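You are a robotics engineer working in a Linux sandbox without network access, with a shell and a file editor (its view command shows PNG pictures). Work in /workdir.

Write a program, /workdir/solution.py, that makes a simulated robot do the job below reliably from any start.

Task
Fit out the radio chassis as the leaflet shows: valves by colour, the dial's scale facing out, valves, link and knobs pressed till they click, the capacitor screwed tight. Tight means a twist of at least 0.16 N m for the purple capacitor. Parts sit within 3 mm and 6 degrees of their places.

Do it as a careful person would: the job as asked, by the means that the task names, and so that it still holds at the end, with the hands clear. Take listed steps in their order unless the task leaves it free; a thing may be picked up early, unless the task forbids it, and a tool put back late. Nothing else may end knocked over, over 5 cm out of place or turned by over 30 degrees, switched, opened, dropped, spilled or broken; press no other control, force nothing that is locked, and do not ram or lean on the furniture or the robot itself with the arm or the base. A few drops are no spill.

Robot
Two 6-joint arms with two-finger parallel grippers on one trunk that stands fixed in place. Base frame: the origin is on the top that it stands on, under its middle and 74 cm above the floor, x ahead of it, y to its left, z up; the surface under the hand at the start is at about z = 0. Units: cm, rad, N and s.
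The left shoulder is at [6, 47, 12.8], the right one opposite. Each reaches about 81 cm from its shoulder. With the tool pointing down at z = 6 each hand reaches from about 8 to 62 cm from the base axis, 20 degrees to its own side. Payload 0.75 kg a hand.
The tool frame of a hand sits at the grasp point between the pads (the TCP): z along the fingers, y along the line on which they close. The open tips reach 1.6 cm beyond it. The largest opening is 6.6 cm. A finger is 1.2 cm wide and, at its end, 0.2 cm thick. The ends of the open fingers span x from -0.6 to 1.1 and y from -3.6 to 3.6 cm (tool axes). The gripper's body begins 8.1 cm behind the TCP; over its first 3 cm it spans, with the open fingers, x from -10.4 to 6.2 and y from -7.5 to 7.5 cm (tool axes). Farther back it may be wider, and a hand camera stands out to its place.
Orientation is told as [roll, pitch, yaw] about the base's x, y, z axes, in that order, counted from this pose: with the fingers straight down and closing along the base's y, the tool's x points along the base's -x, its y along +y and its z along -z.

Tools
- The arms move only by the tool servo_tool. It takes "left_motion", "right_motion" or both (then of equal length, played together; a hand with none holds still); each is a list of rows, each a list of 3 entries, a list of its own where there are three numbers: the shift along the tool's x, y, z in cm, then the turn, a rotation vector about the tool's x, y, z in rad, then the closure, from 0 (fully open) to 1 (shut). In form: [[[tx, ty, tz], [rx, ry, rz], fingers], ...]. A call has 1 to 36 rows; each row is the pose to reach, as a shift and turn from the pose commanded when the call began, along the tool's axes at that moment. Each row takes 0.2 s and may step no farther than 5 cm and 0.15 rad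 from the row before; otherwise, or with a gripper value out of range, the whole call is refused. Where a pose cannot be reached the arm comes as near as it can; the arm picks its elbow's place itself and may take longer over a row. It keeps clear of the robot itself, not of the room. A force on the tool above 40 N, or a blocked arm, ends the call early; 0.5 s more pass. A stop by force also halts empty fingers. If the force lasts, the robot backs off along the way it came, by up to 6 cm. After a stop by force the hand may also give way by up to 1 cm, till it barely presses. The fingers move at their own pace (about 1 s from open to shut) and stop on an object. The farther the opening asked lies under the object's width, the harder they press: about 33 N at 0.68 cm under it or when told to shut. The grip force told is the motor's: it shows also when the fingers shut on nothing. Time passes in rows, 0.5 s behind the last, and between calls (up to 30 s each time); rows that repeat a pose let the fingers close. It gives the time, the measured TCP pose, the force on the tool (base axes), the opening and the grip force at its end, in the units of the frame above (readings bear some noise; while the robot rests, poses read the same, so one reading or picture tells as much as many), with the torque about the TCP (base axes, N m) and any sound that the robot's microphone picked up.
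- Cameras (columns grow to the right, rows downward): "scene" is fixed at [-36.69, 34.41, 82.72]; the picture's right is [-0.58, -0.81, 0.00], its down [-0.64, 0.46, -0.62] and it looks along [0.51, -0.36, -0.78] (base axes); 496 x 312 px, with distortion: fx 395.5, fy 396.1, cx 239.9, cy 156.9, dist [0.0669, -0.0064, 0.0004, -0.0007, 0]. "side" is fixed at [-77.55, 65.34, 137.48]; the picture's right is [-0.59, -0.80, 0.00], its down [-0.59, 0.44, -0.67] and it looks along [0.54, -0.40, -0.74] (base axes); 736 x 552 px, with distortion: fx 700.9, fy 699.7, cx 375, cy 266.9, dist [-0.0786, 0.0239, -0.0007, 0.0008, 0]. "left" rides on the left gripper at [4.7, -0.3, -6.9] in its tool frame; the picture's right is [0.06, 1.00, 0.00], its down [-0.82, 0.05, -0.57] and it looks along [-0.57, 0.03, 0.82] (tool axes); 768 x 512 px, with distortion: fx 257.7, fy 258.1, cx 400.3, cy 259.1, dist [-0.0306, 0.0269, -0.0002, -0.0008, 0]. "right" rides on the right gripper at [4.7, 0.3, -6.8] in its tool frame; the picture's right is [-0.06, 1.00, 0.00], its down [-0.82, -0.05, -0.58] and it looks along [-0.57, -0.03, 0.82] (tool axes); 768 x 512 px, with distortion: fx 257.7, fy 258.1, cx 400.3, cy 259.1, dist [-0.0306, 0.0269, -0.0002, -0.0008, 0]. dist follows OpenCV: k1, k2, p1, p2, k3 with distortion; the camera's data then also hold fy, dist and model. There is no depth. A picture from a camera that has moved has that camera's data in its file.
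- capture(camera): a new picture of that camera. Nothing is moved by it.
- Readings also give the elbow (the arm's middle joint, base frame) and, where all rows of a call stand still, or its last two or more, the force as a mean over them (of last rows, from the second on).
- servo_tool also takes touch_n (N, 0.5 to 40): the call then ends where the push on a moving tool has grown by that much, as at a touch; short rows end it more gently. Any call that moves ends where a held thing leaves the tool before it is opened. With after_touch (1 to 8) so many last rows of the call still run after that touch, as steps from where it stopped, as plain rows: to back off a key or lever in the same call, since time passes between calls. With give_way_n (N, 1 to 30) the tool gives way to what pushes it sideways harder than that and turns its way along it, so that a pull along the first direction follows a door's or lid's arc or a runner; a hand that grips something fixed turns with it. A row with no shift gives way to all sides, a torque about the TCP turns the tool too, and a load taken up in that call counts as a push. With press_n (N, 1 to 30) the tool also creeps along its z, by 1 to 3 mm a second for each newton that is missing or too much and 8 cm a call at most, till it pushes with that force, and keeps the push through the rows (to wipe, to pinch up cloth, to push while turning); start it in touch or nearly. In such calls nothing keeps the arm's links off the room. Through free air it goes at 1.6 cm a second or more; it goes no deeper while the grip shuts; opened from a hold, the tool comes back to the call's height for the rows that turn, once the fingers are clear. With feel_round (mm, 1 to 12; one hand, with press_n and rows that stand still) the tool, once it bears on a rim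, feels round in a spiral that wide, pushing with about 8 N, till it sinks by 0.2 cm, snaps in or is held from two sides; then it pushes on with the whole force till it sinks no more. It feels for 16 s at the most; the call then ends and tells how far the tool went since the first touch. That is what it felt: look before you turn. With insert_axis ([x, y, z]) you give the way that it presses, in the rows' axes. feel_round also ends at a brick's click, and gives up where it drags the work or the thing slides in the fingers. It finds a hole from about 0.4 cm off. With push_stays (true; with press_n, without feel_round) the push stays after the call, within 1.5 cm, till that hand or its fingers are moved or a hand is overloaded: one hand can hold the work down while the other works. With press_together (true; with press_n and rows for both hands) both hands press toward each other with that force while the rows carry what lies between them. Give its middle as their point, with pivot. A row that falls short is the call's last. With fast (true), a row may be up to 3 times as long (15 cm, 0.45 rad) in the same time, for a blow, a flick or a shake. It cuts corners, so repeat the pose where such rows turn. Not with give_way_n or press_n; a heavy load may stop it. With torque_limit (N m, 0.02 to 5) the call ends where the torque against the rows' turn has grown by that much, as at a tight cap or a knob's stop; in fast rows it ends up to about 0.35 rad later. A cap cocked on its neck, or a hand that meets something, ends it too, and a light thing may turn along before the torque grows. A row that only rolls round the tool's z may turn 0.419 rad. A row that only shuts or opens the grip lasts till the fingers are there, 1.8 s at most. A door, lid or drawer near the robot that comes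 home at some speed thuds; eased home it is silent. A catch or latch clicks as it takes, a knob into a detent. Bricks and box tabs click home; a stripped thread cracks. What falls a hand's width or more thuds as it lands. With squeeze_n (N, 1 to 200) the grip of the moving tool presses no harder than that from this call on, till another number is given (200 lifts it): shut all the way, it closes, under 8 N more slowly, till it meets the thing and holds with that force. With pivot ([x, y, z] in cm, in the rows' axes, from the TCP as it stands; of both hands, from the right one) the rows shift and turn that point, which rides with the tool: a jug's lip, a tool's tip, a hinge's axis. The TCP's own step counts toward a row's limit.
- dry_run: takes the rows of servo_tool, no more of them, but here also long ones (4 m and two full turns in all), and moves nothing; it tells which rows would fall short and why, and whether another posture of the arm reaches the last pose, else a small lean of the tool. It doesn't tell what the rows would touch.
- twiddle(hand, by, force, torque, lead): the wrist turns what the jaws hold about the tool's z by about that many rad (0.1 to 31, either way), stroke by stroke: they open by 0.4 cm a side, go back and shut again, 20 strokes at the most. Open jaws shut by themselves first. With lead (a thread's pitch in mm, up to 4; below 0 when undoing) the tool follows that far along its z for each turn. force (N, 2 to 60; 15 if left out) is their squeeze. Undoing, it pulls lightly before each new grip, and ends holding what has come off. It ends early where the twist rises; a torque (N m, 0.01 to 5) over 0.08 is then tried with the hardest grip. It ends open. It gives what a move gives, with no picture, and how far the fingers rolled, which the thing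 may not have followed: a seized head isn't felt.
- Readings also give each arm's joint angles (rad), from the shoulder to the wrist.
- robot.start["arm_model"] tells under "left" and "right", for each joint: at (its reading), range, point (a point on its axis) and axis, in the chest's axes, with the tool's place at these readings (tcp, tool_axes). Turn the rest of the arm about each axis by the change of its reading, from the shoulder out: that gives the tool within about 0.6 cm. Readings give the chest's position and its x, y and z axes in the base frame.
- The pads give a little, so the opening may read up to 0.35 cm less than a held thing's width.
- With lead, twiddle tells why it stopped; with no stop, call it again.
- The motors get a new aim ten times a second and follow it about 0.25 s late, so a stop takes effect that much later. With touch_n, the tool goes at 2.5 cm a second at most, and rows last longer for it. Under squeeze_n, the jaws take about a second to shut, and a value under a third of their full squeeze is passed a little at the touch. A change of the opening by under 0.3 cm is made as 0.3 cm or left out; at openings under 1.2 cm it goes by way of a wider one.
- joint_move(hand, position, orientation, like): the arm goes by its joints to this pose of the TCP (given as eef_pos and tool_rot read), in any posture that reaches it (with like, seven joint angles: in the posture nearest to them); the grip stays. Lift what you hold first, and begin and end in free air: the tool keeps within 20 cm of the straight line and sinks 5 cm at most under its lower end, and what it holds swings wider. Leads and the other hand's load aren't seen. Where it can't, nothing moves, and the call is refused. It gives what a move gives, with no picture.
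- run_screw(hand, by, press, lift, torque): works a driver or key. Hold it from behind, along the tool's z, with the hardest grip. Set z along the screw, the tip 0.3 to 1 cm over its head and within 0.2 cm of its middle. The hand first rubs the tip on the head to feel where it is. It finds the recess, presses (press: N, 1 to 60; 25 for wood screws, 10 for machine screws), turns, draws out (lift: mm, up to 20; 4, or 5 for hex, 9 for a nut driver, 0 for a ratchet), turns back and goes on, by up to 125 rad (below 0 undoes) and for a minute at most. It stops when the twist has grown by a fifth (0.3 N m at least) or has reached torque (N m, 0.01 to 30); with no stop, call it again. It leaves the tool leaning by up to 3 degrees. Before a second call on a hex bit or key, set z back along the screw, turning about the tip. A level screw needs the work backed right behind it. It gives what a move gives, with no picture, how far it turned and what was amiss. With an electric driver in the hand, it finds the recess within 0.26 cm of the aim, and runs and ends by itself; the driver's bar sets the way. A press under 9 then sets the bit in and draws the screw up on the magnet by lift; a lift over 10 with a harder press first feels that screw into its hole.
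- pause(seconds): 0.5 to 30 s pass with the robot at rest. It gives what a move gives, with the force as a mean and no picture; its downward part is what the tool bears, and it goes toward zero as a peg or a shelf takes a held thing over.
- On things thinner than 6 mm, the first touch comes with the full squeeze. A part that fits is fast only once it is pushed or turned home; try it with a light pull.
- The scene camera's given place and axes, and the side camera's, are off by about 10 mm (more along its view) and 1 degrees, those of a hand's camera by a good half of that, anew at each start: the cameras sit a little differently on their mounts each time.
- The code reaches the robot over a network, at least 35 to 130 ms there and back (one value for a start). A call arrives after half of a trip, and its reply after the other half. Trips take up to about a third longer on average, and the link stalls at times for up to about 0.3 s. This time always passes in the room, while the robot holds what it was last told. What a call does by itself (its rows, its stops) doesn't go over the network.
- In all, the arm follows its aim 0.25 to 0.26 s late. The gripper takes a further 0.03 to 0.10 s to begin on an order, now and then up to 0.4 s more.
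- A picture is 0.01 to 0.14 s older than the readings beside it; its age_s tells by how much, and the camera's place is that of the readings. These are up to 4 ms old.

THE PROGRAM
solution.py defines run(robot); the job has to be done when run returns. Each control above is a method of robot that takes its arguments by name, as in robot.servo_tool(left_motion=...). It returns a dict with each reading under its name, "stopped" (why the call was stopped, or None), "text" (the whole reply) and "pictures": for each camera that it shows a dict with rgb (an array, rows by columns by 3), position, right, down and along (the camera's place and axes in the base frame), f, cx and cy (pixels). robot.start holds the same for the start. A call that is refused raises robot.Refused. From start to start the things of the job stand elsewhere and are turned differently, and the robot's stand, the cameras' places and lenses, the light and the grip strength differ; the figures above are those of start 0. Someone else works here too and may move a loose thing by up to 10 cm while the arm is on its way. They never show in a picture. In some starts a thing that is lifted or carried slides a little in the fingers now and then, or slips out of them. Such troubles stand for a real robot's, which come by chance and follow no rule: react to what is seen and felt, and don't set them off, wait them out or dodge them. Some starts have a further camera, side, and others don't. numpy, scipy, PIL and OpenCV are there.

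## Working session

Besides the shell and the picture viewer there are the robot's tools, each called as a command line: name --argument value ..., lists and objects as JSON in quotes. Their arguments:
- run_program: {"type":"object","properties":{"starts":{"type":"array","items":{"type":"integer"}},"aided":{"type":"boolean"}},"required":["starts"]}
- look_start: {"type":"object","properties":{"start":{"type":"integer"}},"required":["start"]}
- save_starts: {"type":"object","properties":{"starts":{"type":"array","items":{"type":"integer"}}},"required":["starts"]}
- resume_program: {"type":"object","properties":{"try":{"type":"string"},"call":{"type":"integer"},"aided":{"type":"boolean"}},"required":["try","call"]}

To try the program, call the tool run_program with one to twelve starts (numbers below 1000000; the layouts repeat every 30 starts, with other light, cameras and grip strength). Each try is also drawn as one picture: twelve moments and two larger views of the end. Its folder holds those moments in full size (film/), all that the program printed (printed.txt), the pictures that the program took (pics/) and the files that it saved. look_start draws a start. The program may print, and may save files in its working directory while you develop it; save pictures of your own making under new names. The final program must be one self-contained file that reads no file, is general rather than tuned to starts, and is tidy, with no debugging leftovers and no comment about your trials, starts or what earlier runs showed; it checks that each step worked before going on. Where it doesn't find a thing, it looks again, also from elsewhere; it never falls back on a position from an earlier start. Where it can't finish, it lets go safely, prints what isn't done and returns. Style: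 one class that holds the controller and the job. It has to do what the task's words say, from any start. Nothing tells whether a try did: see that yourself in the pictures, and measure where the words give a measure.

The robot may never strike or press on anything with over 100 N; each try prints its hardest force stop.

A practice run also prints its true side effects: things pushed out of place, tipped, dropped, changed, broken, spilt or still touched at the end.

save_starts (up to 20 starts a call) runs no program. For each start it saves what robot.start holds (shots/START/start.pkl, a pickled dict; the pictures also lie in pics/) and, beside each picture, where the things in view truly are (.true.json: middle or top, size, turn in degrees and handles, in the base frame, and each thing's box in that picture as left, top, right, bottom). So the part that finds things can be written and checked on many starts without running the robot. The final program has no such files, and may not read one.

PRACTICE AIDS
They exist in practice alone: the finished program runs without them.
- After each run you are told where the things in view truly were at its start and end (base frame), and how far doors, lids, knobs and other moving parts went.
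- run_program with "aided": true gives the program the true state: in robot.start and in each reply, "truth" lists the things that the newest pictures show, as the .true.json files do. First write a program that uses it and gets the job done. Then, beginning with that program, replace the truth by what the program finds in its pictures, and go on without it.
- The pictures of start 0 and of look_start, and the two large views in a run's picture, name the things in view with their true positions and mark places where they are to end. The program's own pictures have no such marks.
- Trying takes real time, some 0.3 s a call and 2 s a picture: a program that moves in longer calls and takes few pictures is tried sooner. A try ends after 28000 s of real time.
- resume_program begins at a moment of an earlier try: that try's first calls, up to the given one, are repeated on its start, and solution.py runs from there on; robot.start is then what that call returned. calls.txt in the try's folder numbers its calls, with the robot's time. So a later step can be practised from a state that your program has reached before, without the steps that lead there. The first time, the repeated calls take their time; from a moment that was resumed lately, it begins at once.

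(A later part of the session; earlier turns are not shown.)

run_program --starts '[106,107,108,109,111,113,115,117,118,120,123,127]'

```text
start 106: the program ran to its end; ended at 868 s after 652 calls; force stops 0; side effects: none; picture: runs/026_start106/film.png
truly, at the start (base frame, cm): copper valve shield middle [11.9, 28.3, 3.3], turned -51.0 degrees; square coil can middle [26.1, -19.6, 2.9], turned -102.0 degrees; square coil can middle [26.4, -31.5, 2.9], turned -63.0 degrees; tuning dial plate middle [15.8, -31.2, 3.4], turned -80.0 degrees; red radio valve middle [21.9, 27.1, 4.8], turned -87.0 degrees; yellow radio valve middle [27.8, 33.7, 5.4], turned -87.0 degrees; green radio valve middle [21.6, 33.3, 4.5], turned -87.0 degrees; blue radio valve middle [28.5, 21.3, 5.2], turned -87.0 degrees; white radio valve middle [28.1, 27.5, 5.8], turned -87.0 degrees; voltage link middle [22.3, 21.0, 2.5], turned -87.0 degrees; purple capacitor middle [26.8, -43.6, 3.0], turned -65.0 degrees; radio knob middle [1.7, -23.9, 1.0], turned -51.0 degrees; radio knob middle [7.9, -23.2, 1.0], turned -98.0 degrees; radio knob middle [5.0, -31.4, 1.0], turned -60.0 degrees; radio leaflet middle [43.6, -10.8, 13.3], turned -91.0 degrees; valve block middle [25.0, 27.3, 1.0], turned -87.0 degrees
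truly, at the end (base frame, cm): copper valve shield middle [19.5, 0.0, 7.7], turned -96.0 degrees; square coil can middle [25.8, 6.6, 7.1], turned -90.0 degrees; square coil can middle [25.8, 13.0, 7.1], turned 0.0 degrees; tuning dial plate middle [12.4, 7.9, 7.0], turned -90.0 degrees; red radio valve middle [19.4, 12.4, 8.5], turned -162.0 degrees; yellow radio valve middle [19.4, 6.2, 9.0], turned -27.0 degrees; green radio valve middle [19.4, 0.0, 8.1], turned -117.0 degrees; blue radio valve middle [19.4, -6.2, 8.8], turned -118.0 degrees; white radio valve middle [19.4, -12.4, 9.4], turned -103.0 degrees; voltage link middle [25.8, -5.4, 6.1], turned 153.0 degrees; purple capacitor middle [25.8, 0.4, 7.4], turned -5.0 degrees; radio knob middle [12.8, -3.0, 5.7], turned -96.0 degrees; radio knob middle [12.8, -13.4, 5.7], turned 22.0 degrees; radio knob middle [12.8, -8.2, 5.7], turned 76.0 degrees; dial block middle [15.6, -31.2, 1.0], turned -80.0 degrees; valve block middle [25.0, 27.3, 1.0], turned -87.0 degrees
The chassis is fitted out.

start 107: the program ran to its end; ended at 952 s after 698 calls; force stops 0; side effects: none; picture: runs/026_start107/film.png
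truly, at the start (base frame, cm): copper valve shield middle [14.1, 22.0, 3.3], turned -121.0 degrees; square coil can middle [28.4, -26.7, 2.9], turned -64.0 degrees; square coil can middle [22.8, -36.8, 2.9], turned -115.0 degrees; tuning dial plate middle [15.5, -26.9, 3.4], turned -102.0 degrees; red radio valve middle [24.4, 32.7, 4.8], turned -75.0 degrees; yellow radio valve middle [28.8, 40.3, 5.4], turned -75.0 degrees; green radio valve middle [22.8, 38.7, 4.5], turned -75.0 degrees; blue radio valve middle [32.0, 28.3, 5.2], turned -75.0 degrees; white radio valve middle [30.4, 34.3, 5.8], turned -75.0 degrees; voltage link middle [26.0, 26.7, 2.5], turned -75.0 degrees; purple capacitor middle [35.0, -37.4, 3.0], turned -70.0 degrees; radio knob middle [1.0, -13.4, 1.0], turned -63.0 degrees; radio knob middle [6.6, -26.9, 1.0], turned -104.0 degrees; radio knob middle [1.6, -31.7, 1.0], turned -94.0 degrees; radio leaflet middle [43.6, -8.8, 13.3], turned -87.0 degrees; valve block middle [27.4, 33.5, 1.0], turned -75.0 degrees
truly, at the end (base frame, cm): copper valve shield middle [19.4, 0.0, 7.7], turned -151.0 degrees; square coil can middle [25.8, 6.6, 7.1], turned -90.0 degrees; square coil can middle [25.8, 13.0, 7.1], turned -90.0 degrees; tuning dial plate middle [12.4, 8.0, 7.0], turned -90.0 degrees; red radio valve middle [19.4, 12.4, 8.4], turned -150.0 degrees; yellow radio valve middle [19.4, 6.2, 9.0], turned -90.0 degrees; green radio valve middle [19.4, 0.0, 8.2], turned -119.0 degrees; blue radio valve middle [19.4, -6.1, 8.9], turned -104.0 degrees; white radio valve middle [19.4, -12.4, 9.5], turned -105.0 degrees; voltage link middle [25.8, -5.4, 6.1], turned 150.0 degrees; purple capacitor middle [25.8, 0.4, 7.4], turned 5.0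 degrees; radio knob middle [12.8, -13.4, 5.7], turned -18.0 degrees; radio knob middle [12.8, -3.0, 5.7], turned -134.0 degrees; radio knob middle [12.8, -8.2, 5.7], turned 12.0 degrees; valve block middle [27.4, 33.5, 1.0], turned -75.0 degrees; dial block middle [15.5, -26.9, 1.0], turned -102.0 degrees
The chassis is fitted out.

start 108: the program ran to its end; ended at 927 s after 652 calls; force stops 0; side effects: none; picture: runs/026_start108/film.png
truly, at the start (base frame, cm): copper valve shield middle [2.7, 16.4, 3.3], turned -51.0 degrees; square coil can middle [30.9, -19.8, 2.9], turned -66.0 degrees; square coil can middle [31.5, -28.9, 2.9], turned -118.0 degrees; tuning dial plate middle [21.0, -28.2, 3.4], turned -84.0 degrees; red radio valve middle [21.7, 28.5, 4.8], turned -80.0 degrees; yellow radio valve middle [26.7, 35.7, 5.4], turned -80.0 degrees; green radio valve middle [20.6, 34.6, 4.5], turned -80.0 degrees; blue radio valve middle [28.9, 23.5, 5.2], turned -80.0 degrees; white radio valve middle [27.8, 29.6, 5.8], turned -80.0 degrees; voltage link middle [22.7, 22.4, 2.5], turned -80.0 degrees; purple capacitor middle [36.4, -35.7, 3.0], turned -55.0 degrees; radio knob middle [3.3, -12.5, 1.0], turned -90.0 degrees; radio knob middle [13.8, -36.0, 1.0], turned -125.0 degrees; radio knob middle [2.4, -24.2, 1.0], turned -112.0 degrees; radio leaflet middle [49.7, 1.4, 13.3], turned -82.0 degrees; valve block middle [24.7, 29.1, 1.0], turned -80.0 degrees
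truly, at the end (base frame, cm): copper valve shield middle [19.4, 0.0, 7.7], turned -79.0 degrees; square coil can middle [25.8, 6.6, 7.1], turned -90.0 degrees; square coil can middle [25.8, 13.0, 7.1], turned -90.0 degrees; tuning dial plate middle [12.4, 7.9, 7.0], turned -90.0 degrees; red radio valve middle [19.4, 12.4, 8.5], turned -154.0 degrees; yellow radio valve middle [19.4, 6.2, 9.0], turned -170.0 degrees; green radio valve middle [19.4, 0.0, 8.2], turned -125.0 degrees; blue radio valve middle [19.4, -6.1, 8.9], turned -110.0 degrees; white radio valve middle [19.4, -12.4, 9.4], turned -94.0 degrees; voltage link middle [25.8, -5.4, 6.1], turned 144.0 degrees; purple capacitor middle [25.8, 0.4, 7.4], turned -9.0 degrees; radio knob middle [12.8, -13.4, 5.7], turned -75.0 degrees; radio knob middle [12.8, -8.2, 5.7], turned 40.0 degrees; radio knob middle [12.8, -3.0, 5.7], turned -157.0 degrees; valve block middle [24.7, 29.0, 1.0], turned -80.0 degrees; dial block middle [21.0, -28.2, 1.0], turned -84.0 degrees
The chassis is fitted out.

start 109: the program ran to its end; ended at 835 s after 600 calls; force stops 0; side effects: none; picture: runs/026_start109/film.png
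truly, at the start (base frame, cm): copper valve shield middle [2.7, 21.7, 3.3], turned -57.0 degrees; square coil can middle [27.9, -22.6, 2.9], turned -84.0 degrees; square coil can middle [30.1, -29.5, 2.9], turned -101.0 degrees; tuning dial plate middle [19.1, -30.1, 3.4], turned -109.0 degrees; red radio valve middle [23.7, 29.7, 4.8], turned -86.0 degrees; yellow radio valve middle [29.5, 36.3, 5.4], turned -86.0 degrees; green radio valve middle [23.3, 35.9, 4.5], turned -86.0 degrees; blue radio valve middle [30.3, 23.9, 5.2], turned -86.0 degrees; white radio valve middle [29.9, 30.1, 5.8], turned -86.0 degrees; voltage link middle [24.1, 23.6, 2.5], turned -86.0 degrees; purple capacitor middle [20.1, -42.8, 3.0], turned -76.0 degrees; radio knob middle [2.1, -20.7, 1.0], turned -97.0 degrees; radio knob middle [1.3, -31.3, 1.0], turned -91.0 degrees; radio knob middle [11.0, -34.3, 1.0], turned -59.0 degrees; radio leaflet middle [45.8, -8.7, 13.3], turned -94.0 degrees; valve block middle [26.8, 29.9, 1.0], turned -86.0 degrees
truly, at the end (base frame, cm): copper valve shield middle [19.4, 0.0, 7.7], turned -73.0 degrees; square coil can middle [25.8, 13.0, 7.1], turned 0.0 degrees; square coil can middle [25.8, 6.6, 7.1], turned 90.0 degrees; tuning dial plate middle [12.4, 7.9, 7.0], turned -90.0 degrees; red radio valve middle [19.4, 12.3, 8.5], turned -161.0 degrees; yellow radio valve middle [19.4, 6.2, 9.1], turned -27.0 degrees; green radio valve middle [19.4, 0.0, 8.1], turned -116.0 degrees; blue radio valve middle [19.4, -6.2, 8.8], turned -116.0 degrees; white radio valve middle [19.4, -12.4, 9.4], turned -117.0 degrees; voltage link middle [25.8, -5.4, 6.1], turned 154.0 degrees; purple capacitor middle [25.8, 0.4, 7.4], turned -32.0 degrees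; radio knob middle [12.8, -3.0, 5.7], turned -127.0 degrees; radio knob middle [12.8, -8.2, 5.7], turned 26.0 degrees; radio knob middle [12.8, -13.4, 5.7], turned 105.0 degrees; dial block middle [19.1, -30.1, 1.0], turned -109.0 degrees; valve block middle [26.8, 29.9, 1.0], turned -86.0 degrees
The chassis is fitted out.

start 111: the program ran to its end; ended at 866 s after 641 calls; force stops 0; side effects: none; picture: runs/026_start111/film.png
truly, at the start (base frame, cm): copper valve shield middle [4.9, 24.6, 3.3], turned -62.0 degrees; square coil can middle [32.6, -27.3, 2.9], turned -69.0 degrees; square coil can middle [40.6, -31.2, 2.9], turned -68.0 degrees; tuning dial plate middle [16.7, -28.1, 3.4], turned -66.0 degrees; red radio valve middle [19.2, 35.9, 4.8], turned -106.0 degrees; yellow radio valve middle [26.9, 40.2, 5.4], turned -106.0 degrees; green radio valve middle [20.9, 41.8, 4.5], turned -106.0 degrees; blue radio valve middle [23.5, 28.2, 5.2], turned -106.0 degrees; white radio valve middle [25.2, 34.2, 5.8], turned -106.0 degrees; voltage link middle [17.6, 29.9, 2.5], turned -106.0 degrees; purple capacitor middle [23.9, -40.9, 3.0], turned -87.0 degrees; radio knob middle [0.2, -11.8, 1.0], turned -116.0 degrees; radio knob middle [8.2, -20.0, 1.0], turned -83.0 degrees; radio knob middle [7.9, -34.0, 1.0], turned -86.0 degrees; valve block middle [22.2, 35.0, 1.0], turned -106.0 degrees; dial block middle [16.7, -28.1, 1.0], turned -66.0 degrees
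truly, at the end (base frame, cm): copper valve shield middle [19.4, -0.1, 7.7], turned -92.0 degrees; square coil can middle [25.8, 6.5, 7.1], turned 0.0 degrees; square coil can middle [25.8, 13.0, 7.1], turned 0.0 degrees; tuning dial plate middle [12.4, 7.9, 7.0], turned -90.0 degrees; red radio valve middle [19.4, 12.3, 8.5], turned -166.0 degrees; yellow radio valve middle [19.4, 6.2, 9.0], turned -166.0 degrees; green radio valve middle [19.4, 0.0, 8.1], turned -136.0 degrees; blue radio valve middle [19.4, -6.2, 8.9], turned -136.0 degrees; white radio valve middle [19.4, -12.4, 9.4], turned -121.0 degrees; voltage link middle [25.8, -5.4, 6.1], turned 149.0 degrees; purple capacitor middle [25.8, 0.4, 7.4], turned -37.0 degrees; radio knob middle [12.8, -13.4, 5.7], turned 154.0 degrees; radio knob middle [12.8, -3.0, 5.7], turned -113.0 degrees; radio knob middle [12.8, -8.2, 5.7], turned 63.0 degrees; valve block middle [22.2, 35.0, 1.0], turned -106.0 degrees; dial block middle [16.6, -28.2, 1.0], turned -65.0 degrees
The chassis is fitted out.

start 113: the program ran to its end; ended at 1012 s after 739 calls; force stops 0; side effects: none; picture: runs/026_start113/film.png
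truly, at the start (base frame, cm): copper valve shield middle [3.0, 30.9, 3.3], turned -107.0 degrees; square coil can middle [27.8, -11.3, 2.9], turned -82.0 degrees; square coil can middle [29.8, -20.3, 2.9], turned -112.0 degrees; tuning dial plate middle [20.4, -17.5, 3.4], turned -84.0 degrees; red radio valve middle [19.3, 41.4, 4.8], turned -103.0 degrees; yellow radio valve middle [26.7, 46.0, 5.4], turned -103.0 degrees; green radio valve middle [20.7, 47.4, 4.5], turned -103.0 degrees; blue radio valve middle [24.0, 33.9, 5.2], turned -103.0 degrees; white radio valve middle [25.3, 40.0, 5.8], turned -103.0 degrees; voltage link middle [17.9, 35.3, 2.5], turned -103.0 degrees; purple capacitor middle [15.6, -30.3, 3.0], turned -81.0 degrees; radio knob middle [11.4, -10.4, 1.0], turned -108.0 degrees; radio knob middle [2.1, -19.2, 1.0], turned -73.0 degrees; radio knob middle [21.7, -32.2, 1.0], turned -118.0 degrees; valve block middle [22.3, 40.7, 1.0], turned -103.0 degrees; radio leaflet middle [47.1, 9.5, 13.3], turned -96.0 degrees
truly, at the end (base frame, cm): copper valve shield middle [19.4, 10.1, 7.7], turned -122.0 degrees; square coil can middle [25.8, 23.0, 7.1], turned 0.0 degrees; square coil can middle [25.8, 16.6, 7.1], turned 0.0 degrees; tuning dial plate middle [12.5, 18.0, 7.0], turned -90.0 degrees; red radio valve middle [19.4, 22.4, 8.4], turned -177.0 degrees; yellow radio valve middle [19.4, 16.2, 9.1], turned -13.0 degrees; green radio valve middle [19.4, 10.0, 8.1], turned 152.0 degrees; blue radio valve middle [19.4, 3.9, 8.9], turned -148.0 degrees; white radio valve middle [19.3, -2.3, 9.5], turned -73.0 degrees; voltage link middle [25.8, 4.6, 6.1], turned -177.0 degrees; purple capacitor middle [25.8, 10.4, 7.4], turned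 -50.0 degrees; radio knob middle [12.8, 1.8, 5.7], turned -137.0 degrees; radio knob middle [12.8, -3.4, 5.7], turned -132.0 degrees; radio knob middle [12.8, 7.0, 5.7], turned -103.0 degrees; valve block middle [22.3, 40.7, 1.0], turned -103.0 degrees; dial block middle [20.3, -17.6, 1.0], turned -83.0 degrees
The chassis is fitted out.

start 115: the program ran to its end; ended at 943 s after 685 calls; force stops 0; side effects: none; picture: runs/026_start115/film.png
truly, at the start (base frame, cm): copper valve shield middle [7.3, 27.9, 3.3], turned -76.0 degrees; square coil can middle [27.5, -26.6, 2.9], turned -90.0 degrees; square coil can middle [38.0, -30.9, 2.9], turned -54.0 degrees; tuning dial plate middle [17.1, -31.5, 3.4], turned -75.0 degrees; red radio valve middle [16.3, 31.2, 4.8], turned -91.0 degrees; yellow radio valve middle [22.6, 37.4, 5.4], turned -91.0 degrees; green radio valve middle [16.4, 37.4, 4.5], turned -91.0 degrees; blue radio valve middle [22.4, 25.0, 5.2], turned -91.0 degrees; white radio valve middle [22.5, 31.2, 5.8], turned -91.0 degrees; voltage link middle [16.2, 25.0, 2.5], turned -91.0 degrees; purple capacitor middle [25.6, -40.2, 3.0], turned -63.0 degrees; radio knob middle [3.4, -18.9, 1.0], turned -99.0 degrees; radio knob middle [-0.8, -28.7, 1.0], turned -125.0 degrees; radio knob middle [6.0, -34.9, 1.0], turned -108.0 degrees; valve block middle [19.4, 31.2, 1.0], turned -91.0 degrees; radio loudspeaker middle [53.0, 48.0, 3.4], turned -75.0 degrees
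truly, at the end (base frame, cm): copper valve shield middle [19.4, 0.0, 7.7], turned -105.0 degrees; square coil can middle [25.8, 12.9, 7.1], turned 0.0 degrees; square coil can middle [25.8, 6.6, 7.1], turned -90.0 degrees; tuning dial plate middle [12.4, 7.9, 7.0], turned -90.0 degrees; red radio valve middle [19.4, 12.4, 8.4], turned -165.0 degrees; yellow radio valve middle [19.4, 6.2, 9.0], turned -166.0 degrees; green radio valve middle [19.4, 0.0, 8.1], turned -150.0 degrees; blue radio valve middle [19.4, -6.2, 8.8], turned -105.0 degrees; white radio valve middle [19.4, -12.4, 9.4], turned -105.0 degrees; voltage link middle [25.8, -5.4, 6.1], turned 149.0 degrees; purple capacitor middle [25.8, 0.4, 7.4], turned -3.0 degrees; radio knob middle [12.8, -8.2, 5.7], turned 7.0 degrees; radio knob middle [12.8, -3.0, 5.7], turned -170.0 degrees; radio knob middle [12.8, -13.4, 5.7], turned 42.0 degrees; dial block middle [17.2, -31.4, 1.0], turned -75.0 degrees; valve block middle [19.4, 31.2, 1.0], turned -91.0 degrees
The chassis is fitted out.

start 117: the program ran to its end; ended at 863 s after 590 calls; force stops 0; side effects: none; picture: runs/026_start117/film.png
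truly, at the start (base frame, cm): copper valve shield middle [1.3, 15.9, 3.3], turned -111.0 degrees; square coil can middle [28.0, -21.7, 2.9], turned -72.0 degrees; square coil can middle [39.2, -31.5, 2.9], turned -113.0 degrees; tuning dial plate middle [17.6, -25.0, 3.4], turned -56.0 degrees; red radio valve middle [24.9, 32.7, 4.8], turned -70.0 degrees; yellow radio valve middle [28.6, 40.7, 5.4], turned -70.0 degrees; green radio valve middle [22.8, 38.5, 4.5], turned -70.0 degrees; blue radio valve middle [32.8, 29.0, 5.2], turned -70.0 degrees; white radio valve middle [30.7, 34.8, 5.8], turned -70.0 degrees; voltage link middle [27.0, 26.9, 2.5], turned -70.0 degrees; purple capacitor middle [20.3, -40.0, 3.0], turned -66.0 degrees; radio knob middle [1.9, -17.7, 1.0], turned -75.0 degrees; radio knob middle [3.6, -29.1, 1.0], turned -128.0 degrees; radio knob middle [13.9, -36.3, 1.0], turned -107.0 degrees; radio leaflet middle [45.5, -4.2, 13.3], turned -99.0 degrees; radio chassis middle [19.0, 0.0, 4.6], turned -90.0 degrees
truly, at the end (base frame, cm): copper valve shield middle [19.4, 0.0, 7.7], turned -110.0 degrees; square coil can middle [25.8, 13.0, 7.1], turned -90.0 degrees; square coil can middle [25.8, 6.5, 7.1], turned -90.0 degrees; tuning dial plate middle [12.4, 7.9, 7.0], turned -90.0 degrees; red radio valve middle [19.4, 12.3, 8.5], turned -155.0 degrees; yellow radio valve middle [19.4, 6.2, 9.0], turned -175.0 degrees; green radio valve middle [19.4, -0.1, 8.2], turned -131.0 degrees; blue radio valve middle [19.4, -6.2, 8.9], turned -115.0 degrees; white radio valve middle [19.4, -12.5, 9.4], turned -99.0 degrees; voltage link middle [25.8, -5.5, 6.1], turned 157.0 degrees; purple capacitor middle [25.8, 0.3, 7.4], turned -21.0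 degrees; radio knob middle [12.8, -3.0, 5.7], turned -119.0 degrees; radio knob middle [12.8, -8.2, 5.7], turned -8.0 degrees; radio knob middle [12.8, -13.4, 5.7], turned 73.0 degrees; valve block middle [27.8, 33.8, 1.0], turned -70.0 degrees; dial block middle [17.6, -25.0, 1.0], turned -56.0 degrees
The chassis is fitted out.

start 118: the program ran to its end; ended at 869 s after 630 calls; force stops 0; side effects: none; picture: runs/026_start118/film.png
truly, at the start (base frame, cm): copper valve shield middle [0.0, 23.6, 3.3], turned -127.0 degrees; square coil can middle [29.9, -20.6, 2.9], turned -97.0 degrees; square coil can middle [33.3, -30.6, 2.9], turned -100.0 degrees; tuning dial plate middle [16.0, -30.1, 3.4], turned -79.0 degrees; red radio valve middle [19.8, 29.5, 4.8], turned -102.0 degrees; yellow radio valve middle [27.2, 34.2, 5.4], turned -102.0 degrees; green radio valve middle [21.1, 35.6, 4.5], turned -102.0 degrees; blue radio valve middle [24.5, 22.1, 5.2], turned -102.0 degrees; white radio valve middle [25.8, 28.2, 5.8], turned -102.0 degrees; voltage link middle [18.4, 23.5, 2.5], turned -102.0 degrees; purple capacitor middle [35.5, -40.8, 3.0], turned -71.0 degrees; radio knob middle [5.2, -10.4, 1.0], turned -58.0 degrees; radio knob middle [7.1, -20.4, 1.0], turned -118.0 degrees; radio knob middle [3.3, -32.0, 1.0], turned -80.0 degrees; valve block middle [22.8, 28.8, 1.0], turned -102.0 degrees; dial block middle [16.0, -30.1, 1.0], turned -79.0 degrees
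truly, at the end (base frame, cm): copper valve shield middle [19.4, 0.0, 7.7], turned -142.0 degrees; square coil can middle [25.8, 13.0, 7.1], turned -90.0 degrees; square coil can middle [25.8, 6.5, 7.1], turned 0.0 degrees; tuning dial plate middle [12.4, 7.9, 7.0], turned -90.0 degrees; red radio valve middle [19.4, 12.4, 8.4], turned -162.0 degrees; yellow radio valve middle [19.4, 6.2, 9.0], turned -13.0 degrees; green radio valve middle [19.4, 0.0, 8.1], turned -117.0 degrees; blue radio valve middle [19.4, -6.2, 8.9], turned -133.0 degrees; white radio valve middle [19.4, -12.4, 9.4], turned -118.0 degrees; voltage link middle [25.8, -5.4, 6.1], turned 153.0 degrees; purple capacitor middle [25.8, 0.4, 7.4], turned -11.0 degrees; radio knob middle [12.8, -13.4, 5.7], turned -42.0 degrees; radio knob middle [12.8, -3.0, 5.7], turned -147.0 degrees; radio knob middle [12.8, -8.2, 5.7], turned 39.0 degrees; valve block middle [22.8, 28.8, 1.0], turned -102.0 degrees; dial block middle [16.0, -30.1, 1.0], turned -79.0 degrees
The chassis is fitted out.

start 120: the program ran to its end; ended at 888 s after 620 calls; force stops 0; side effects: none; picture: runs/026_start120/film.png
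truly, at the start (base frame, cm): copper valve shield middle [3.0, 23.7, 3.3], turned -117.0 degrees; square coil can middle [31.8, -20.0, 2.9], turned -96.0 degrees; square coil can middle [24.5, -24.5, 2.9], turned -68.0 degrees; tuning dial plate middle [16.6, -32.8, 3.4], turned -101.0 degrees; red radio valve middle [22.4, 27.7, 4.8], turned -94.0 degrees; yellow radio valve middle [29.0, 33.4, 5.4], turned -94.0 degrees; green radio valve middle [22.9, 33.8, 4.5], turned -94.0 degrees; blue radio valve middle [28.2, 21.1, 5.2], turned -94.0 degrees; white radio valve middle [28.6, 27.2, 5.8], turned -94.0 degrees; voltage link middle [22.0, 21.5, 2.5], turned -94.0 degrees; purple capacitor middle [34.2, -30.1, 3.0], turned -115.0 degrees; radio knob middle [8.7, -22.3, 1.0], turned -96.0 degrees; radio knob middle [16.9, -20.2, 1.0], turned -98.0 degrees; radio knob middle [5.0, -30.0, 1.0], turned -110.0 degrees; radio leaflet middle [49.4, 0.7, 13.3], turned -77.0 degrees; radio chassis middle [19.0, 0.0, 4.6], turned -90.0 degrees
truly, at the end (base frame, cm): copper valve shield middle [19.4, 0.0, 7.7], turned -147.0 degrees; square coil can middle [25.8, 6.6, 7.1], turned 180.0 degrees; square coil can middle [25.8, 13.0, 7.1], turned 0.0 degrees; tuning dial plate middle [12.4, 8.0, 7.0], turned -90.0 degrees; red radio valve middle [19.4, 12.4, 8.4], turned -154.0 degrees; yellow radio valve middle [19.4, 6.2, 9.0], turned -168.0 degrees; green radio valve middle [19.4, 0.0, 8.2], turned -123.0 degrees; blue radio valve middle [19.4, -6.2, 8.8], turned -123.0 degrees; white radio valve middle [19.4, -12.4, 9.4], turned -108.0 degrees; voltage link middle [25.8, -5.4, 6.1], turned 146.0 degrees; purple capacitor middle [25.8, 0.4, 7.4], turned -86.0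 degrees; radio knob middle [12.8, -8.2, 5.7], turned 54.0 degrees; radio knob middle [12.8, -13.4, 5.7], turned -173.0 degrees; radio knob middle [12.8, -3.0, 5.7], turned -140.0 degrees; dial block middle [16.6, -32.9, 1.0], turned -101.0 degrees; valve block middle [25.5, 27.4, 1.0], turned -94.0 degrees
The chassis is fitted out.

start 123: the program ran to its end; ended at 910 s after 635 calls; force stops 0; side effects: none; picture: runs/026_start123/film.png
truly, at the start (base frame, cm): copper valve shield middle [4.9, 31.6, 3.3], turned -80.0 degrees; square coil can middle [27.4, -10.4, 2.9], turned -67.0 degrees; square coil can middle [26.1, -18.3, 2.9], turned -101.0 degrees; tuning dial plate middle [16.1, -22.6, 3.4], turned -103.0 degrees; red radio valve middle [25.0, 44.7, 4.8], turned -111.0 degrees; yellow radio valve middle [33.0, 48.3, 5.4], turned -111.0 degrees; green radio valve middle [27.2, 50.5, 4.5], turned -111.0 degrees; blue radio valve middle [28.5, 36.7, 5.2], turned -111.0 degrees; white radio valve middle [30.7, 42.5, 5.8], turned -111.0 degrees; voltage link middle [22.7, 39.0, 2.5], turned -111.0 degrees; purple capacitor middle [37.4, -26.7, 3.0], turned -61.0 degrees; radio knob middle [7.6, -14.4, 1.0], turned -102.0 degrees; radio knob middle [15.9, -11.1, 1.0], turned -80.0 degrees; radio knob middle [8.8, -27.7, 1.0], turned -104.0 degrees; valve block middle [27.8, 43.6, 1.0], turned -111.0 degrees; radio loudspeaker middle [53.0, 58.0, 3.4], turned -75.0 degrees
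truly, at the end (base frame, cm): copper valve shield middle [19.3, 10.1, 7.7], turned -109.0 degrees; square coil can middle [25.8, 16.7, 7.1], turned -90.0 degrees; square coil can middle [25.7, 23.1, 7.1], turned -90.0 degrees; tuning dial plate middle [12.3, 18.0, 7.0], turned -90.0 degrees; red radio valve middle [19.4, 22.4, 8.5], turned 155.0 degrees; yellow radio valve middle [19.4, 16.2, 9.1], turned -171.0 degrees; green radio valve middle [19.4, 10.0, 8.2], turned 132.0 degrees; blue radio valve middle [19.4, 3.8, 8.8], turned -172.0 degrees; white radio valve middle [19.4, -2.4, 9.5], turned -67.0 degrees; voltage link middle [25.8, 4.6, 6.1], turned -51.0 degrees; purple capacitor middle [25.8, 10.4, 7.4], turned 29.0 degrees; radio knob middle [12.8, 7.0, 5.7], turned -132.0 degrees; radio knob middle [12.8, -3.4, 5.7], turned -140.0 degrees; radio knob middle [12.8, 1.8, 5.7], turned -14.0 degrees; valve block middle [27.8, 43.6, 1.0], turned -111.0 degrees; dial block middle [16.2, -22.6, 1.0], turned -103.0 degrees
The chassis is fitted out.

start 127: the program ran to its end; ended at 1172 s after 967 calls; force stops 0; side effects: none; picture: runs/026_start127/film.png
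truly, at the start (base frame, cm): copper valve shield middle [11.1, 20.7, 3.3], turned -104.0 degrees; square coil can middle [33.0, -14.4, 2.9], turned -88.0 degrees; square coil can middle [26.2, -33.2, 2.9], turned -122.0 degrees; tuning dial plate middle [17.7, -28.3, 3.4], turned -99.0 degrees; red radio valve middle [18.2, 30.8, 4.8], turned -87.0 degrees; yellow radio valve middle [24.1, 37.3, 5.4], turned -87.0 degrees; green radio valve middle [17.9, 36.9, 4.5], turned -87.0 degrees; blue radio valve middle [24.7, 24.9, 5.2], turned -87.0 degrees; white radio valve middle [24.4, 31.1, 5.8], turned -87.0 degrees; voltage link middle [18.5, 24.6, 2.5], turned -87.0 degrees; purple capacitor middle [36.8, -28.2, 3.0], turned -86.0 degrees; radio knob middle [-1.0, -14.9, 1.0], turned -61.0 degrees; radio knob middle [5.2, -20.4, 1.0], turned -117.0 degrees; radio knob middle [9.7, -32.7, 1.0], turned -104.0 degrees; radio leaflet middle [46.7, 6.5, 13.3], turned -88.0 degrees; radio chassis middle [19.0, 0.0, 4.6], turned -90.0 degrees
truly, at the end (base frame, cm): copper valve shield middle [19.0, 0.3, 7.7], turned -150.0 degrees; square coil can middle [25.6, 6.7, 7.1], turned -1.0 degrees; square coil can middle [25.8, 13.1, 7.1], turned -92.0 degrees; tuning dial plate middle [12.2, 8.4, 7.0], turned -92.0 degrees; red radio valve middle [19.4, 12.6, 8.4], turned -164.0 degrees; yellow radio valve middle [19.2, 6.4, 9.1], turned -89.0 degrees; green radio valve middle [19.0, 0.2, 8.1], turned -104.0 degrees; blue radio valve middle [18.8, -5.9, 8.8], turned -119.0 degrees; white radio valve middle [18.6, -12.1, 9.6], turned -100.0 degrees; voltage link middle [25.3, -5.3, 6.1], turned 152.0 degrees; purple capacitor middle [25.4, 0.5, 7.4], turned -54.0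 degrees; radio knob middle [12.3, -2.6, 5.7], turned -137.0 degrees; radio knob middle [12.0, -13.0, 5.7], turned -115.0 degrees; radio knob middle [12.2, -7.8, 5.7], turned 44.0 degrees; valve block middle [21.3, 30.9, 1.0], turned -87.0 degrees; dial block middle [17.8, -28.3, 1.0], turned -99.0 degrees
The chassis is fitted out.
```

```bash
cd /workdir; diff solution.py /tmp/solution_026.py && echo same; ls runs/026_start127 runs/026_start127/film; cat runs/026_start127/printed.txt; wc -l runs/026_start127/calls.txt; head -20 runs/026_start127/calls.txt | cut -c1-220; ls runs/026_start127/pics | wc -l
```

```text
same
runs/026_start127:
calls.txt
film
film.png
pics
printed.txt
solution.py

runs/026_start127/film:
00_0s.png
01_39s.png
02_81s.png
03_139s.png
04_204s.png
05_285s.png
06_398s.png
07_551s.png
08_757s.png
09_893s.png
10_1044s.png
11_1172s.png
The chassis is fitted out.
967 runs/026_start127/calls.txt
1 3.1 s servo_tool
2 6.1 s servo_tool
3 6.2 s capture
4 12.1 s servo_tool
5 12.2 s capture
6 18.5 s servo_tool
7 18.6 s capture
8 22.0 s servo_tool
9 22.1 s capture
10 26.2 s servo_tool
11 26.3 s capture
12 31.0 s servo_tool
13 31.1 s capture
14 34.0 s servo_tool
15 34.1 s capture
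16 36.5 s servo_tool
17 36.6 s capture
18 39.4 s servo_tool
19 39.5 s capture
20 41.7 s servo_tool
372
```

View /workdir/runs/026_start127/film.png

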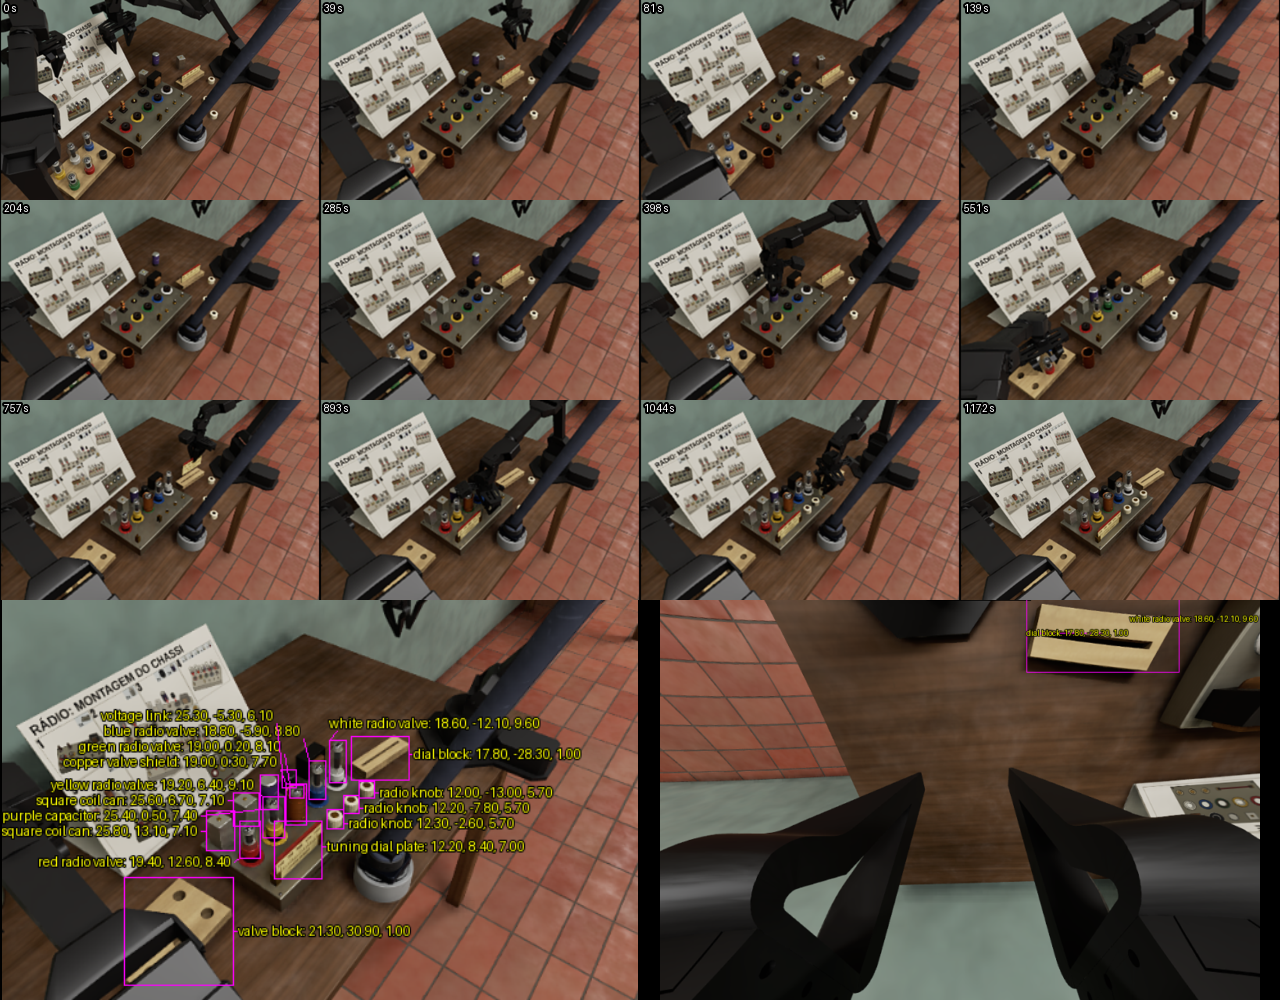

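```bash
cd /workdir; python - <<'EOF'
import numpy as np
nom=np.array([(19.4,0),(25.8,6.6),(25.8,13),(12.35,8),(19.4,12.4),(19.4,6.2),(19.4,0),(19.4,-6.2),(19.4,-12.4),(25.8,-5.4),(25.8,.4),(12.8,-3),(12.8,-13.4),(12.8,-8.2)])
got=np.array([(19,.3),(25.6,6.7),(25.8,13.1),(12.2,8.4),(19.4,12.6),(19.2,6.4),(19,.2),(18.8,-5.9),(18.6,-12.1),(25.3,-5.3),(25.4,.5),(12.3,-2.6),(12,-13),(12.2,-7.8)])
a=(nom-(19,0))@[1,1j]; b=(got-(19,0))@[1,1j]
r=np.vdot(a-a.mean(),b-b.mean()); r/=abs(r); t=b.mean()-r*a.mean()
print('turn',np.degrees(np.angle(r)),'shift',t,'resid',abs(b-r*a-t).round(2))
EOF
ls runs/026_start127/pics | head -8; cat dev/aid.py; awk '{print $1,$2,$4}' runs/026_start127/calls.txt | sed -n '600,967p' | awk '{printf "%s:%s:%s ", $1,$2,substr($3,1,1)}' | head -c 6000
```

```text
turn -1.6274249530503255 shift (-0.392246082569247+0.258766694744711j) resid [0.05 0.04 0.05 0.05 0.06 0.05 0.05 0.06 0.07 0.06 0.04 0.04 0.05 0.04]
000_left.json
000_left.png
000_right.json
000_right.png
000_scene.json
000_scene.png
000_side.json
000_side.png
"""development harness: logs everything; the truth can stand in for perception"""
import sys,time,traceback; sys.path.insert(0,'/workdir/dev')
from radio import *; import radio; from rec import say; import pickle
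NAMES={'coil can':'can','capacitor':'capacitor','link':'link','shield':'shield','dial plate':'dial','knob':'knob',**{c+' radio':c for c in VALVES}}
def name_of(t): return next((v for k,v in NAMES.items() if k in t['name']),None)
def pose_of(t,y0): return upright(t['centre'][0]-19,t['centre'][1]-y0,t['foot_top_z'][0],np.radians(t['yaw']+90))
def yaw_of(T): return np.arctan2(-T[0,1],T[1,1])
def wrap(a,p): return (a+p/2)%p-p/2
class Log(RadioFitter):
    def __init__(s,robot):
        s.n=0; s.truth=robot.start.get('truth',[]); s.shot=None; s.t=0; super().__init__(robot)
    @property
    def y0(s): return round(-s.base[1,3]/5)*5
    def call(s,name,**k):
        rep=super().call(name,**k); s.n+=1; s.t=rep.get('time',s.t)
        if name=='capture': s.truth=rep.get('truth',[]); s.shot=rep['pictures'][k['camera']]
        elif name!='dry_run':
            if rep.get('stopped'): say('   STOP',s.n,rep['stopped'][:150])
            if s.verbose: say('      CALL',s.n,name,re.sub(r'\s+',' ',rep['text'])[:s.verbose])
            if rep.get('heard'): say('   HEARD',s.n,rep['heard'])
        return rep
    def snap(s,arm):
        p=super().snap(arm); p.truth=s.truth; p.n=s.n; p.shot=s.shot; return p
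    def keep(s,p,tag,**k):
        d=dict(tag=tag,n=p.n,shot={**p.shot,'rgb':cv2.imencode('.png',p.shot['rgb'][...,::-1])[1]},pose=p.pose,cam=s.camera(p.arm),gap=p.gap,hand=p.arm.hand,truth=p.truth,y0=s.y0,base=s.base,
               parts=[(q.name,q.pose,q.fitted) for q in s.parts],local=p.arm.local,held=p.arm.held if p.arm.part else None,holding=p.arm.part and p.arm.part.name,fixtures={k:tuple(f) for k,f in s.fixtures.items()},**k)
        with open('data.pkl','ab') as f: pickle.dump(d,f)
    def true(s,name,at,truth=None):
        c=[t for t in (s.truth if truth is None else truth) if name_of(t)==name]
        return min(c,key=lambda t:np.linalg.norm((pose_of(t,s.y0)-at)[:3,3])) if c else None
    def survey(s,arm,*a,**k):
        P=super().survey(arm,*a,**k)
        for p in P: s.keep(p,'survey')
        return P
    def choose(s,name,seat):
        t=time.process_time(); p=super().choose(name,seat)
        say(f"PLAN {name} {'' if p.final else 'relay '}{p.arm.hand} lean {np.arcsin(-p.grasp[2,0]):.2f} yaw {np.degrees(yaw_of(p.pick@p.grasp)):.0f}/{np.degrees(yaw_of(p.seat@p.grasp)):.0f} cost {p.cost:.1f} from",p.pick[:3,3],f'call {s.n} t {s.t:.0f} cpu {time.process_time()-t:.1f}/{time.process_time():.0f}'); return p
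    def refer(s,p):
        g=p.pose; ok=super().refer(p); T=s.where(p.arm)
        p.fit=ok; say('   refer',ok,'shift',(p.pose@inverse(g)@T-T)[:3,3],'rot',six(p.pose@inverse(g))[3:]*57); return ok
    def seat(s,arm,foot,*a):
        ok=super().seat(arm,foot,*a); say('   seat',ok,(s.where(arm)@arm.held-foot)[:3,3],'force',s.state[arm.hand+'_contact_force']); return ok
    def press(s,arm,foot,force):
        r=super().press(arm,foot,force); say('      press',force,(s.where(arm)@arm.held-foot)[:3,3],s.state[arm.hand+'_contact_force']); return r
    def screw(s,arm):
        s.twists=[]; super().screw(arm); say('   twists',s.twists[-22:])
    def command(s,arm,aims,**o):
        r=super().command(arm,aims,**o)
        if hasattr(s,'twists'): s.twists.append(r[arm.hand+'_moment'][2])
        return r
    def sink(s,arm,foot,h):
        ok=super().sink(arm,foot,h); say('      sink',ok,'to',round(h,2),'off',(s.where(arm)@arm.held-foot)[:2,3],'z',round(s.foot_height(arm),2)); return ok
    def slot_in(s,arm,foot,plan):
        ok=super().slot_in(arm,foot,plan); say('      slot',ok,(s.where(arm)@arm.held-foot)[:3,3],s.state[arm.hand+'_contact_force']); return ok
    def sight_dial(s,p,pose,pivot):
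        real=radio.locate
        def spy(v,name,g,*a):
            q,r=real(v,name,g,*a)
            if v is not p: s.keep(v,'watch',name='dial',guess=g,pivot=pivot)
            t=s.true('dial',q); C=t and np.array([*(np.array(t['centre'][:2])-(19,s.y0)),np.mean(t['foot_top_z'])])-apply(q,2.75*UP)
            say('      own' if v is p else '      watch',f'{r:.2f}','shift',(q-g)[:3,3],'tilt',np.degrees(np.arcsin(q[2,1])).round(1),'true-est',C,t and t['tilt']); return q,r
        radio.locate=spy
        try: return super().sight_dial(p,pose,pivot)
        finally: radio.locate=real
    def fit(s,name,place):
        for a in s.arms.values(): a.picture.shot=None
        if s.skip: s.skip-=1; return
        A={h:{k:v for k,v in vars(a).items() if k not in('picture','sightings')} for h,a in s.arms.items()}
        with open('state.pkl','ab') as f: pickle.dump((s.n,s.step,dict(arms=A,base=s.base,parts=s.parts,fixtures={k:tuple(f) for k,f in s.fixtures.items()})),f)
        say('STEP',s.step,name,'call',s.n); s.step+=1
        if s.step<=s.last: super().fit(name,place)
    skip=step=verbose=0; last=99; resume=None
    def get_ready(s):
        if not s.resume: return super().get_ready()
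        with open(f'/workdir/runs/{s.resume[0]}/state.pkl','rb') as f:
            while True:
                n,step,d=pickle.load(f)
                if n>=s.resume[1]: break
        s.n=n; s.skip=s.step=step; s.base=d['base']; s.parts=d['parts']; s.fixtures={k:Solid(*x) for k,x in d['fixtures'].items()}
        for h,a in d['arms'].items(): a.setdefault('jolted',False); a.setdefault('post','parked' if a.get('parked') else None); s.arms[h]=SimpleNamespace(**a,sightings=[])
        for a in s.arms.values(): s.snap(a)
    def new_arm(s,hand): return None if s.resume else super().new_arm(hand)
    def let_go(s,plan):
        a=plan.arm; say('TROUBLE',s.n,repr(sys.exc_info()[1]),'gap',s.gap(a),'off pick',(s.where(a)-plan.pick@plan.grasp)[:3,3],'joints',s.joints(a),'lead',a.lead*100,'force',s.state[a.hand+'_contact_force']); super().let_go(plan)
    def work(s):
        try: super().work()
        except Exception: say(traceback.format_exc()); raise
        say('END t',s.t,'calls',s.n,'cpu',time.process_time(),'fitted',sum(p.fitted for p in s.parts))
    def diff(s,name,pose,truth=None,T=None):
        t=s.true(name,pose,truth)
        if t is None: return ''
        if lying(pose) or t['tilt']>45: return f"true-est mid {np.array(t['centre'])-(19,s.y0,0)-apply(pose,KINDS[name].height/2*UP)} top {np.degrees(np.arctan2(pose[1,2],pose[0,2])):.0f} est tilt {np.degrees(np.arccos(pose[2,2])):.0f} true yaw {t['yaw']} tilt {t['tilt']}"
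        q=pose_of(t,s.y0); d=(q-pose)[:3,3]; k=KINDS[name]
        return f"true-est {d if T is None else d@T[:3,:3]}"+(f" dyaw {np.degrees(wrap(yaw_of(q)-yaw_of(pose),2*np.pi/k.turns)):.1f}" if k.turns<5 else '')+f" tilt {t['tilt']}"
    def take_stock(s,pictures,*a,**k):
        old=list(s.parts); t=time.process_time(); super().take_stock(pictures,*a,**k); T=[t for p in pictures for t in p.truth]
        for p in s.parts:
            if not any(p is q for q in old): say('   found',p.name,p.pose[:3,3],s.diff(p.name,p.pose,T))
        say('STOCK missing',[n for n in SIGNS if s.missing(n)],list(s.fixtures),'cpu',round(time.process_time()-t,1))
    def take(s,plan):
        real=radio.relocate
        def spy(p,name,pose,reach):
            q,r=real(p,name,pose,reach); s.keep(p,'close' if reach>1 else 'low',name=name,guess=pose)
            say('   look',p.n,reach,f'{r:.2f}','shift',(q-pose)[:3,3],s.diff(name,q)); return q,r
        radio.relocate=spy
        try: super().take(plan)
        finally: radio.relocate=real
    def sight_held(s,p):
        arm=p.arm; T=s.where(arm); now=T@arm.held; over=hasattr(p,'fit'); name=arm.part.name
        s.keep(p,'over' if over else 'held',name=name,guess=now); super().sight_held(p); new=T@arm.held
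        say('   held',p.n,'over' if over else 'free',f'{rate(p,name,new)[0]:.2f}','shift',(new-now)[:3,3],'lean',np.degrees(six(T@arm.held@inverse(T@arm.taken))[3:]@T[:3,:3]).round(1),s.diff(name,new),'gap',s.gap(arm))
    def is_home(s,arm,part):
        g=part.pose; ok=super().is_home(arm,part); p=arm.picture; s.keep(p,'home',name=part.name,guess=g)
        say('   HOME',part.name,ok,f'{rate(p,part.name,part.pose)[0]:.2f}',(part.pose-g)[:3,3],s.diff(part.name,g)); return ok
    def look_around(s,name,plan,count):
        say('LOOK',name,count,repr(sys.exc_info()[1])); super().look_around(name,plan,count)
    def examine(s,part):
        g=part.pose; real=radio.relocate
        def spy(p,name,pose,reach):
            q,r=real(p,name,pose,reach); say('      end',p.n,f'{r:.2f}',s.diff(name,q)); return q,r
        radio.relocate=spy
        try: super().examine(part)
        finally: radio.relocate=real
        say('   EXAMINED',part.name,'flipped' if part.pose is not g else 'kept','top',np.degrees(np.arctan2(part.pose[1,2],part.pose[0,2])).round())
600:836.0:c 601:838.2:s 602:838.3:c 603:846.9:d 604:847.0:d 605:847.1:d 606:847.2:d 607:847.3:d 608:847.4:d 609:847.5:d 610:847.6:d 611:847.7:d 612:847.9:d 613:848.0:d 614:848.1:d 615:848.2:d 616:848.3:d 617:848.4:d 618:848.5:d 619:848.6:d 620:848.7:d 621:849.7:s 622:857.5:s 623:859.7:s 624:859.8:c 625:862.7:s 626:863.5:s 627:863.5:c 628:864.8:s 629:866.4:s 630:867.5:s 631:867.6:c 632:873.7:s 633:873.8:c 634:874.6:s 635:875.4:s 636:876.2:s 637:877.0:s 638:877.0:c 639:877.9:s 640:878.7:s 641:879.7:s 642:880.4:s 643:880.5:c 644:881.4:s 645:882.1:s 646:882.2:c 647:883.1:s 648:883.8:s 649:884.7:s 650:885.5:s 651:886.7:s 652:887.7:s 653:888.7:s 654:889.8:s 655:890.8:s 656:892.8:s 657:894.1:s 658:894.2:c 659:895.8:d 660:895.9:d 661:896.9:s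 662:901.1:s 663:901.2:c 664:904.3:s 665:905.1:s 666:905.9:s 667:905.9:c 668:907.2:s 669:908.8:s 670:910.0:s 671:910.0:c 672:918.0:s 673:921.5:s 674:921.6:c 675:922.5:s 676:923.4:s 677:924.2:s 678:924.2:c 679:925.3:s 680:926.5:s 681:927.2:s 682:927.3:c 683:928.2:s 684:929.0:s 685:929.7:s 686:930.5:s 687:930.6:c 688:931.4:s 689:932.2:s 690:933.0:s 691:933.8:s 692:935.0:s 693:936.1:s 694:936.9:s 695:937.0:c 696:937.8:s 697:938.6:s 698:939.4:s 699:940.2:s 700:940.2:c 701:941.1:s 702:941.9:s 703:942.6:s 704:943.4:s 705:944.8:s 706:945.6:s 707:945.6:c 708:946.5:s 709:947.3:s 710:948.1:s 711:948.9:s 712:948.9:c 713:949.8:s 714:950.5:s 715:951.3:s 716:952.1:s 717:953.5:s 718:954.4:s 719:954.5:c 720:955.4:s 721:956.1:s 722:956.9:s 723:957.7:s 724:957.8:c 725:958.8:s 726:960.0:s 727:960.8:s 728:960.8:c 729:961.7:s 730:962.5:s 731:963.2:s 732:964.0:s 733:964.1:c 734:965.0:s 735:965.7:s 736:966.5:s 737:967.3:s 738:968.4:s 739:969.6:s 740:970.6:s 741:970.7:c 742:971.5:s 743:972.3:s 744:972.4:c 745:973.2:s 746:974.0:s 747:974.8:s 748:975.5:s 749:976.5:s 750:977.7:s 751:978.7:s 752:979.6:s 753:980.6:s 754:981.6:s 755:982.8:s 756:984.2:s 757:984.2:c 758:985.2:d 759:985.3:d 760:986.2:s 761:991.1:s 762:991.1:c 763:994.2:s 764:995.0:s 765:995.1:c 766:996.5:s 767:998.1:s 768:999.3:s 769:999.4:c 770:1004.8:s 771:1004.9:c 772:1005.8:s 773:1006.5:s 774:1007.3:s 775:1008.1:s 776:1008.2:c 777:1009.0:s 778:1009.8:s 779:1010.6:s 780:1011.4:s 781:1011.4:c 782:1012.3:s 783:1013.0:s 784:1013.8:s 785:1014.6:s 786:1015.6:s 787:1016.8:s 788:1017.8:s 789:1017.8:c 790:1018.9:s 791:1019.7:s 792:1020.5:s 793:1021.3:s 794:1021.4:c 795:1022.2:s 796:1023.1:s 797:1023.9:s 798:1024.6:s 799:1025.8:s 800:1027.0:s 801:1027.8:s 802:1027.9:c 803:1028.7:s 804:1029.5:s 805:1030.3:s 806:1031.1:s 807:1031.1:c 808:1032.0:s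 809:1032.9:s 810:1033.7:s 811:1034.4:s 812:1035.8:s 813:1036.6:s 814:1036.6:c 815:1037.5:s 816:1038.3:s 817:1039.0:s 818:1039.8:s 819:1039.9:c 820:1040.7:s 821:1041.5:s 822:1042.3:s 823:1043.1:s 824:1044.5:s 825:1045.2:s 826:1045.3:c 827:1046.2:s 828:1046.9:s 829:1047.7:s 830:1048.5:s 831:1048.5:c 832:1049.4:s 833:1050.2:s 834:1051.0:s 835:1051.7:s 836:1051.8:c 837:1052.8:s 838:1053.5:s 839:1054.3:s 840:1055.1:s 841:1055.2:c 842:1056.0:s 843:1056.8:s 844:1057.6:s 845:1058.5:s 846:1059.6:s 847:1060.8:s 848:1061.6:s 849:1061.7:c 850:1062.5:s 851:1063.3:s 852:1064.1:s 853:1064.9:s 854:1064.9:c 855:1065.8:s 856:1066.6:s 857:1067.3:s 858:1068.2:s 859:1069.2:s 860:1070.4:s 861:1071.2:s 862:1071.2:c 863:1072.1:s 864:1072.8:s 865:1072.9:c 866:1074.2:s 867:1075.4:s 868:1076.1:s 869:1081.6:s 870:1081.6:c 871:1082.7:s 872:1083.5:s 873:1084.2:s 874:1085.0:s 875:1087.1:s 876:1088.9:s 877:1090.4:s 878:1091.4:d 879:1091.5:d 880:1092.5:s 881:1099.9:s 882:1100.0:c 883:1103.1:s 884:1103.3:c 885:1104.8:s 886:1106.4:s 887:1107.3:s 888:1107.4:c 889:1109.9:s 890:1109.9:c 891:1110.8:s 892:1111.6:s 893:1112.3:s 894:1113.1:s 895:1113.2:c 896:1114.0:s 897:1114.8:s 898:1115.6:s 899:1116.4:s 900:1116.4:c 901:1117.4:s 902:1118.2:s 903:1119.0:s 904:1119.7:s 905:1119.8:c 906:1120.7:s 907:1121.4:s 908:1122.2:s 909:1123.0:s 910:1124.4:s 911:1125.2:s 912:1125.2:c 913:1126.1:s 914:1126.8:s 915:1127.6:s 916:1128.4:s 917:1128.5:c 918:1129.3:s 919:1130.3:s 920:1131.1:s 921:1132.3:s 922:1133.5:s 923:1134.2:s 924:1134.3:c 925:1135.2:s 926:1135.9:s 927:1136.7:s 928:1137.5:s 929:1137.5:c 930:1138.4:s 931:1139.3:s 932:1140.2:s 933:1140.9:s 934:1141.0:c 935:1141.9:s 936:1142.6:s 937:1143.4:s 938:1144.2:s 939:1144.2:c 940:1145.1:s 941:1145.9:s 942:1146.7:s 943:1147.5:s 944:1148.4:s 945:1149.6:s 946:1150.6:s 947:1150.7:c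 948:1151.7:s 949:1152.5:s 950:1153.3:s 951:1154.0:s 952:1154.1:c 953:1155.0:s 954:1155.8:s 955:1156.5:s 956:1157.3:s 957:1158.5:s 958:1159.7:s 959:1160.6:s 960:1161.6:s 961:1162.6:s 962:1163.6:s 963:1164.5:s 964:1166.1:s 965:1167.5:s 966:1167.6:c 967:1172.1:s 
```

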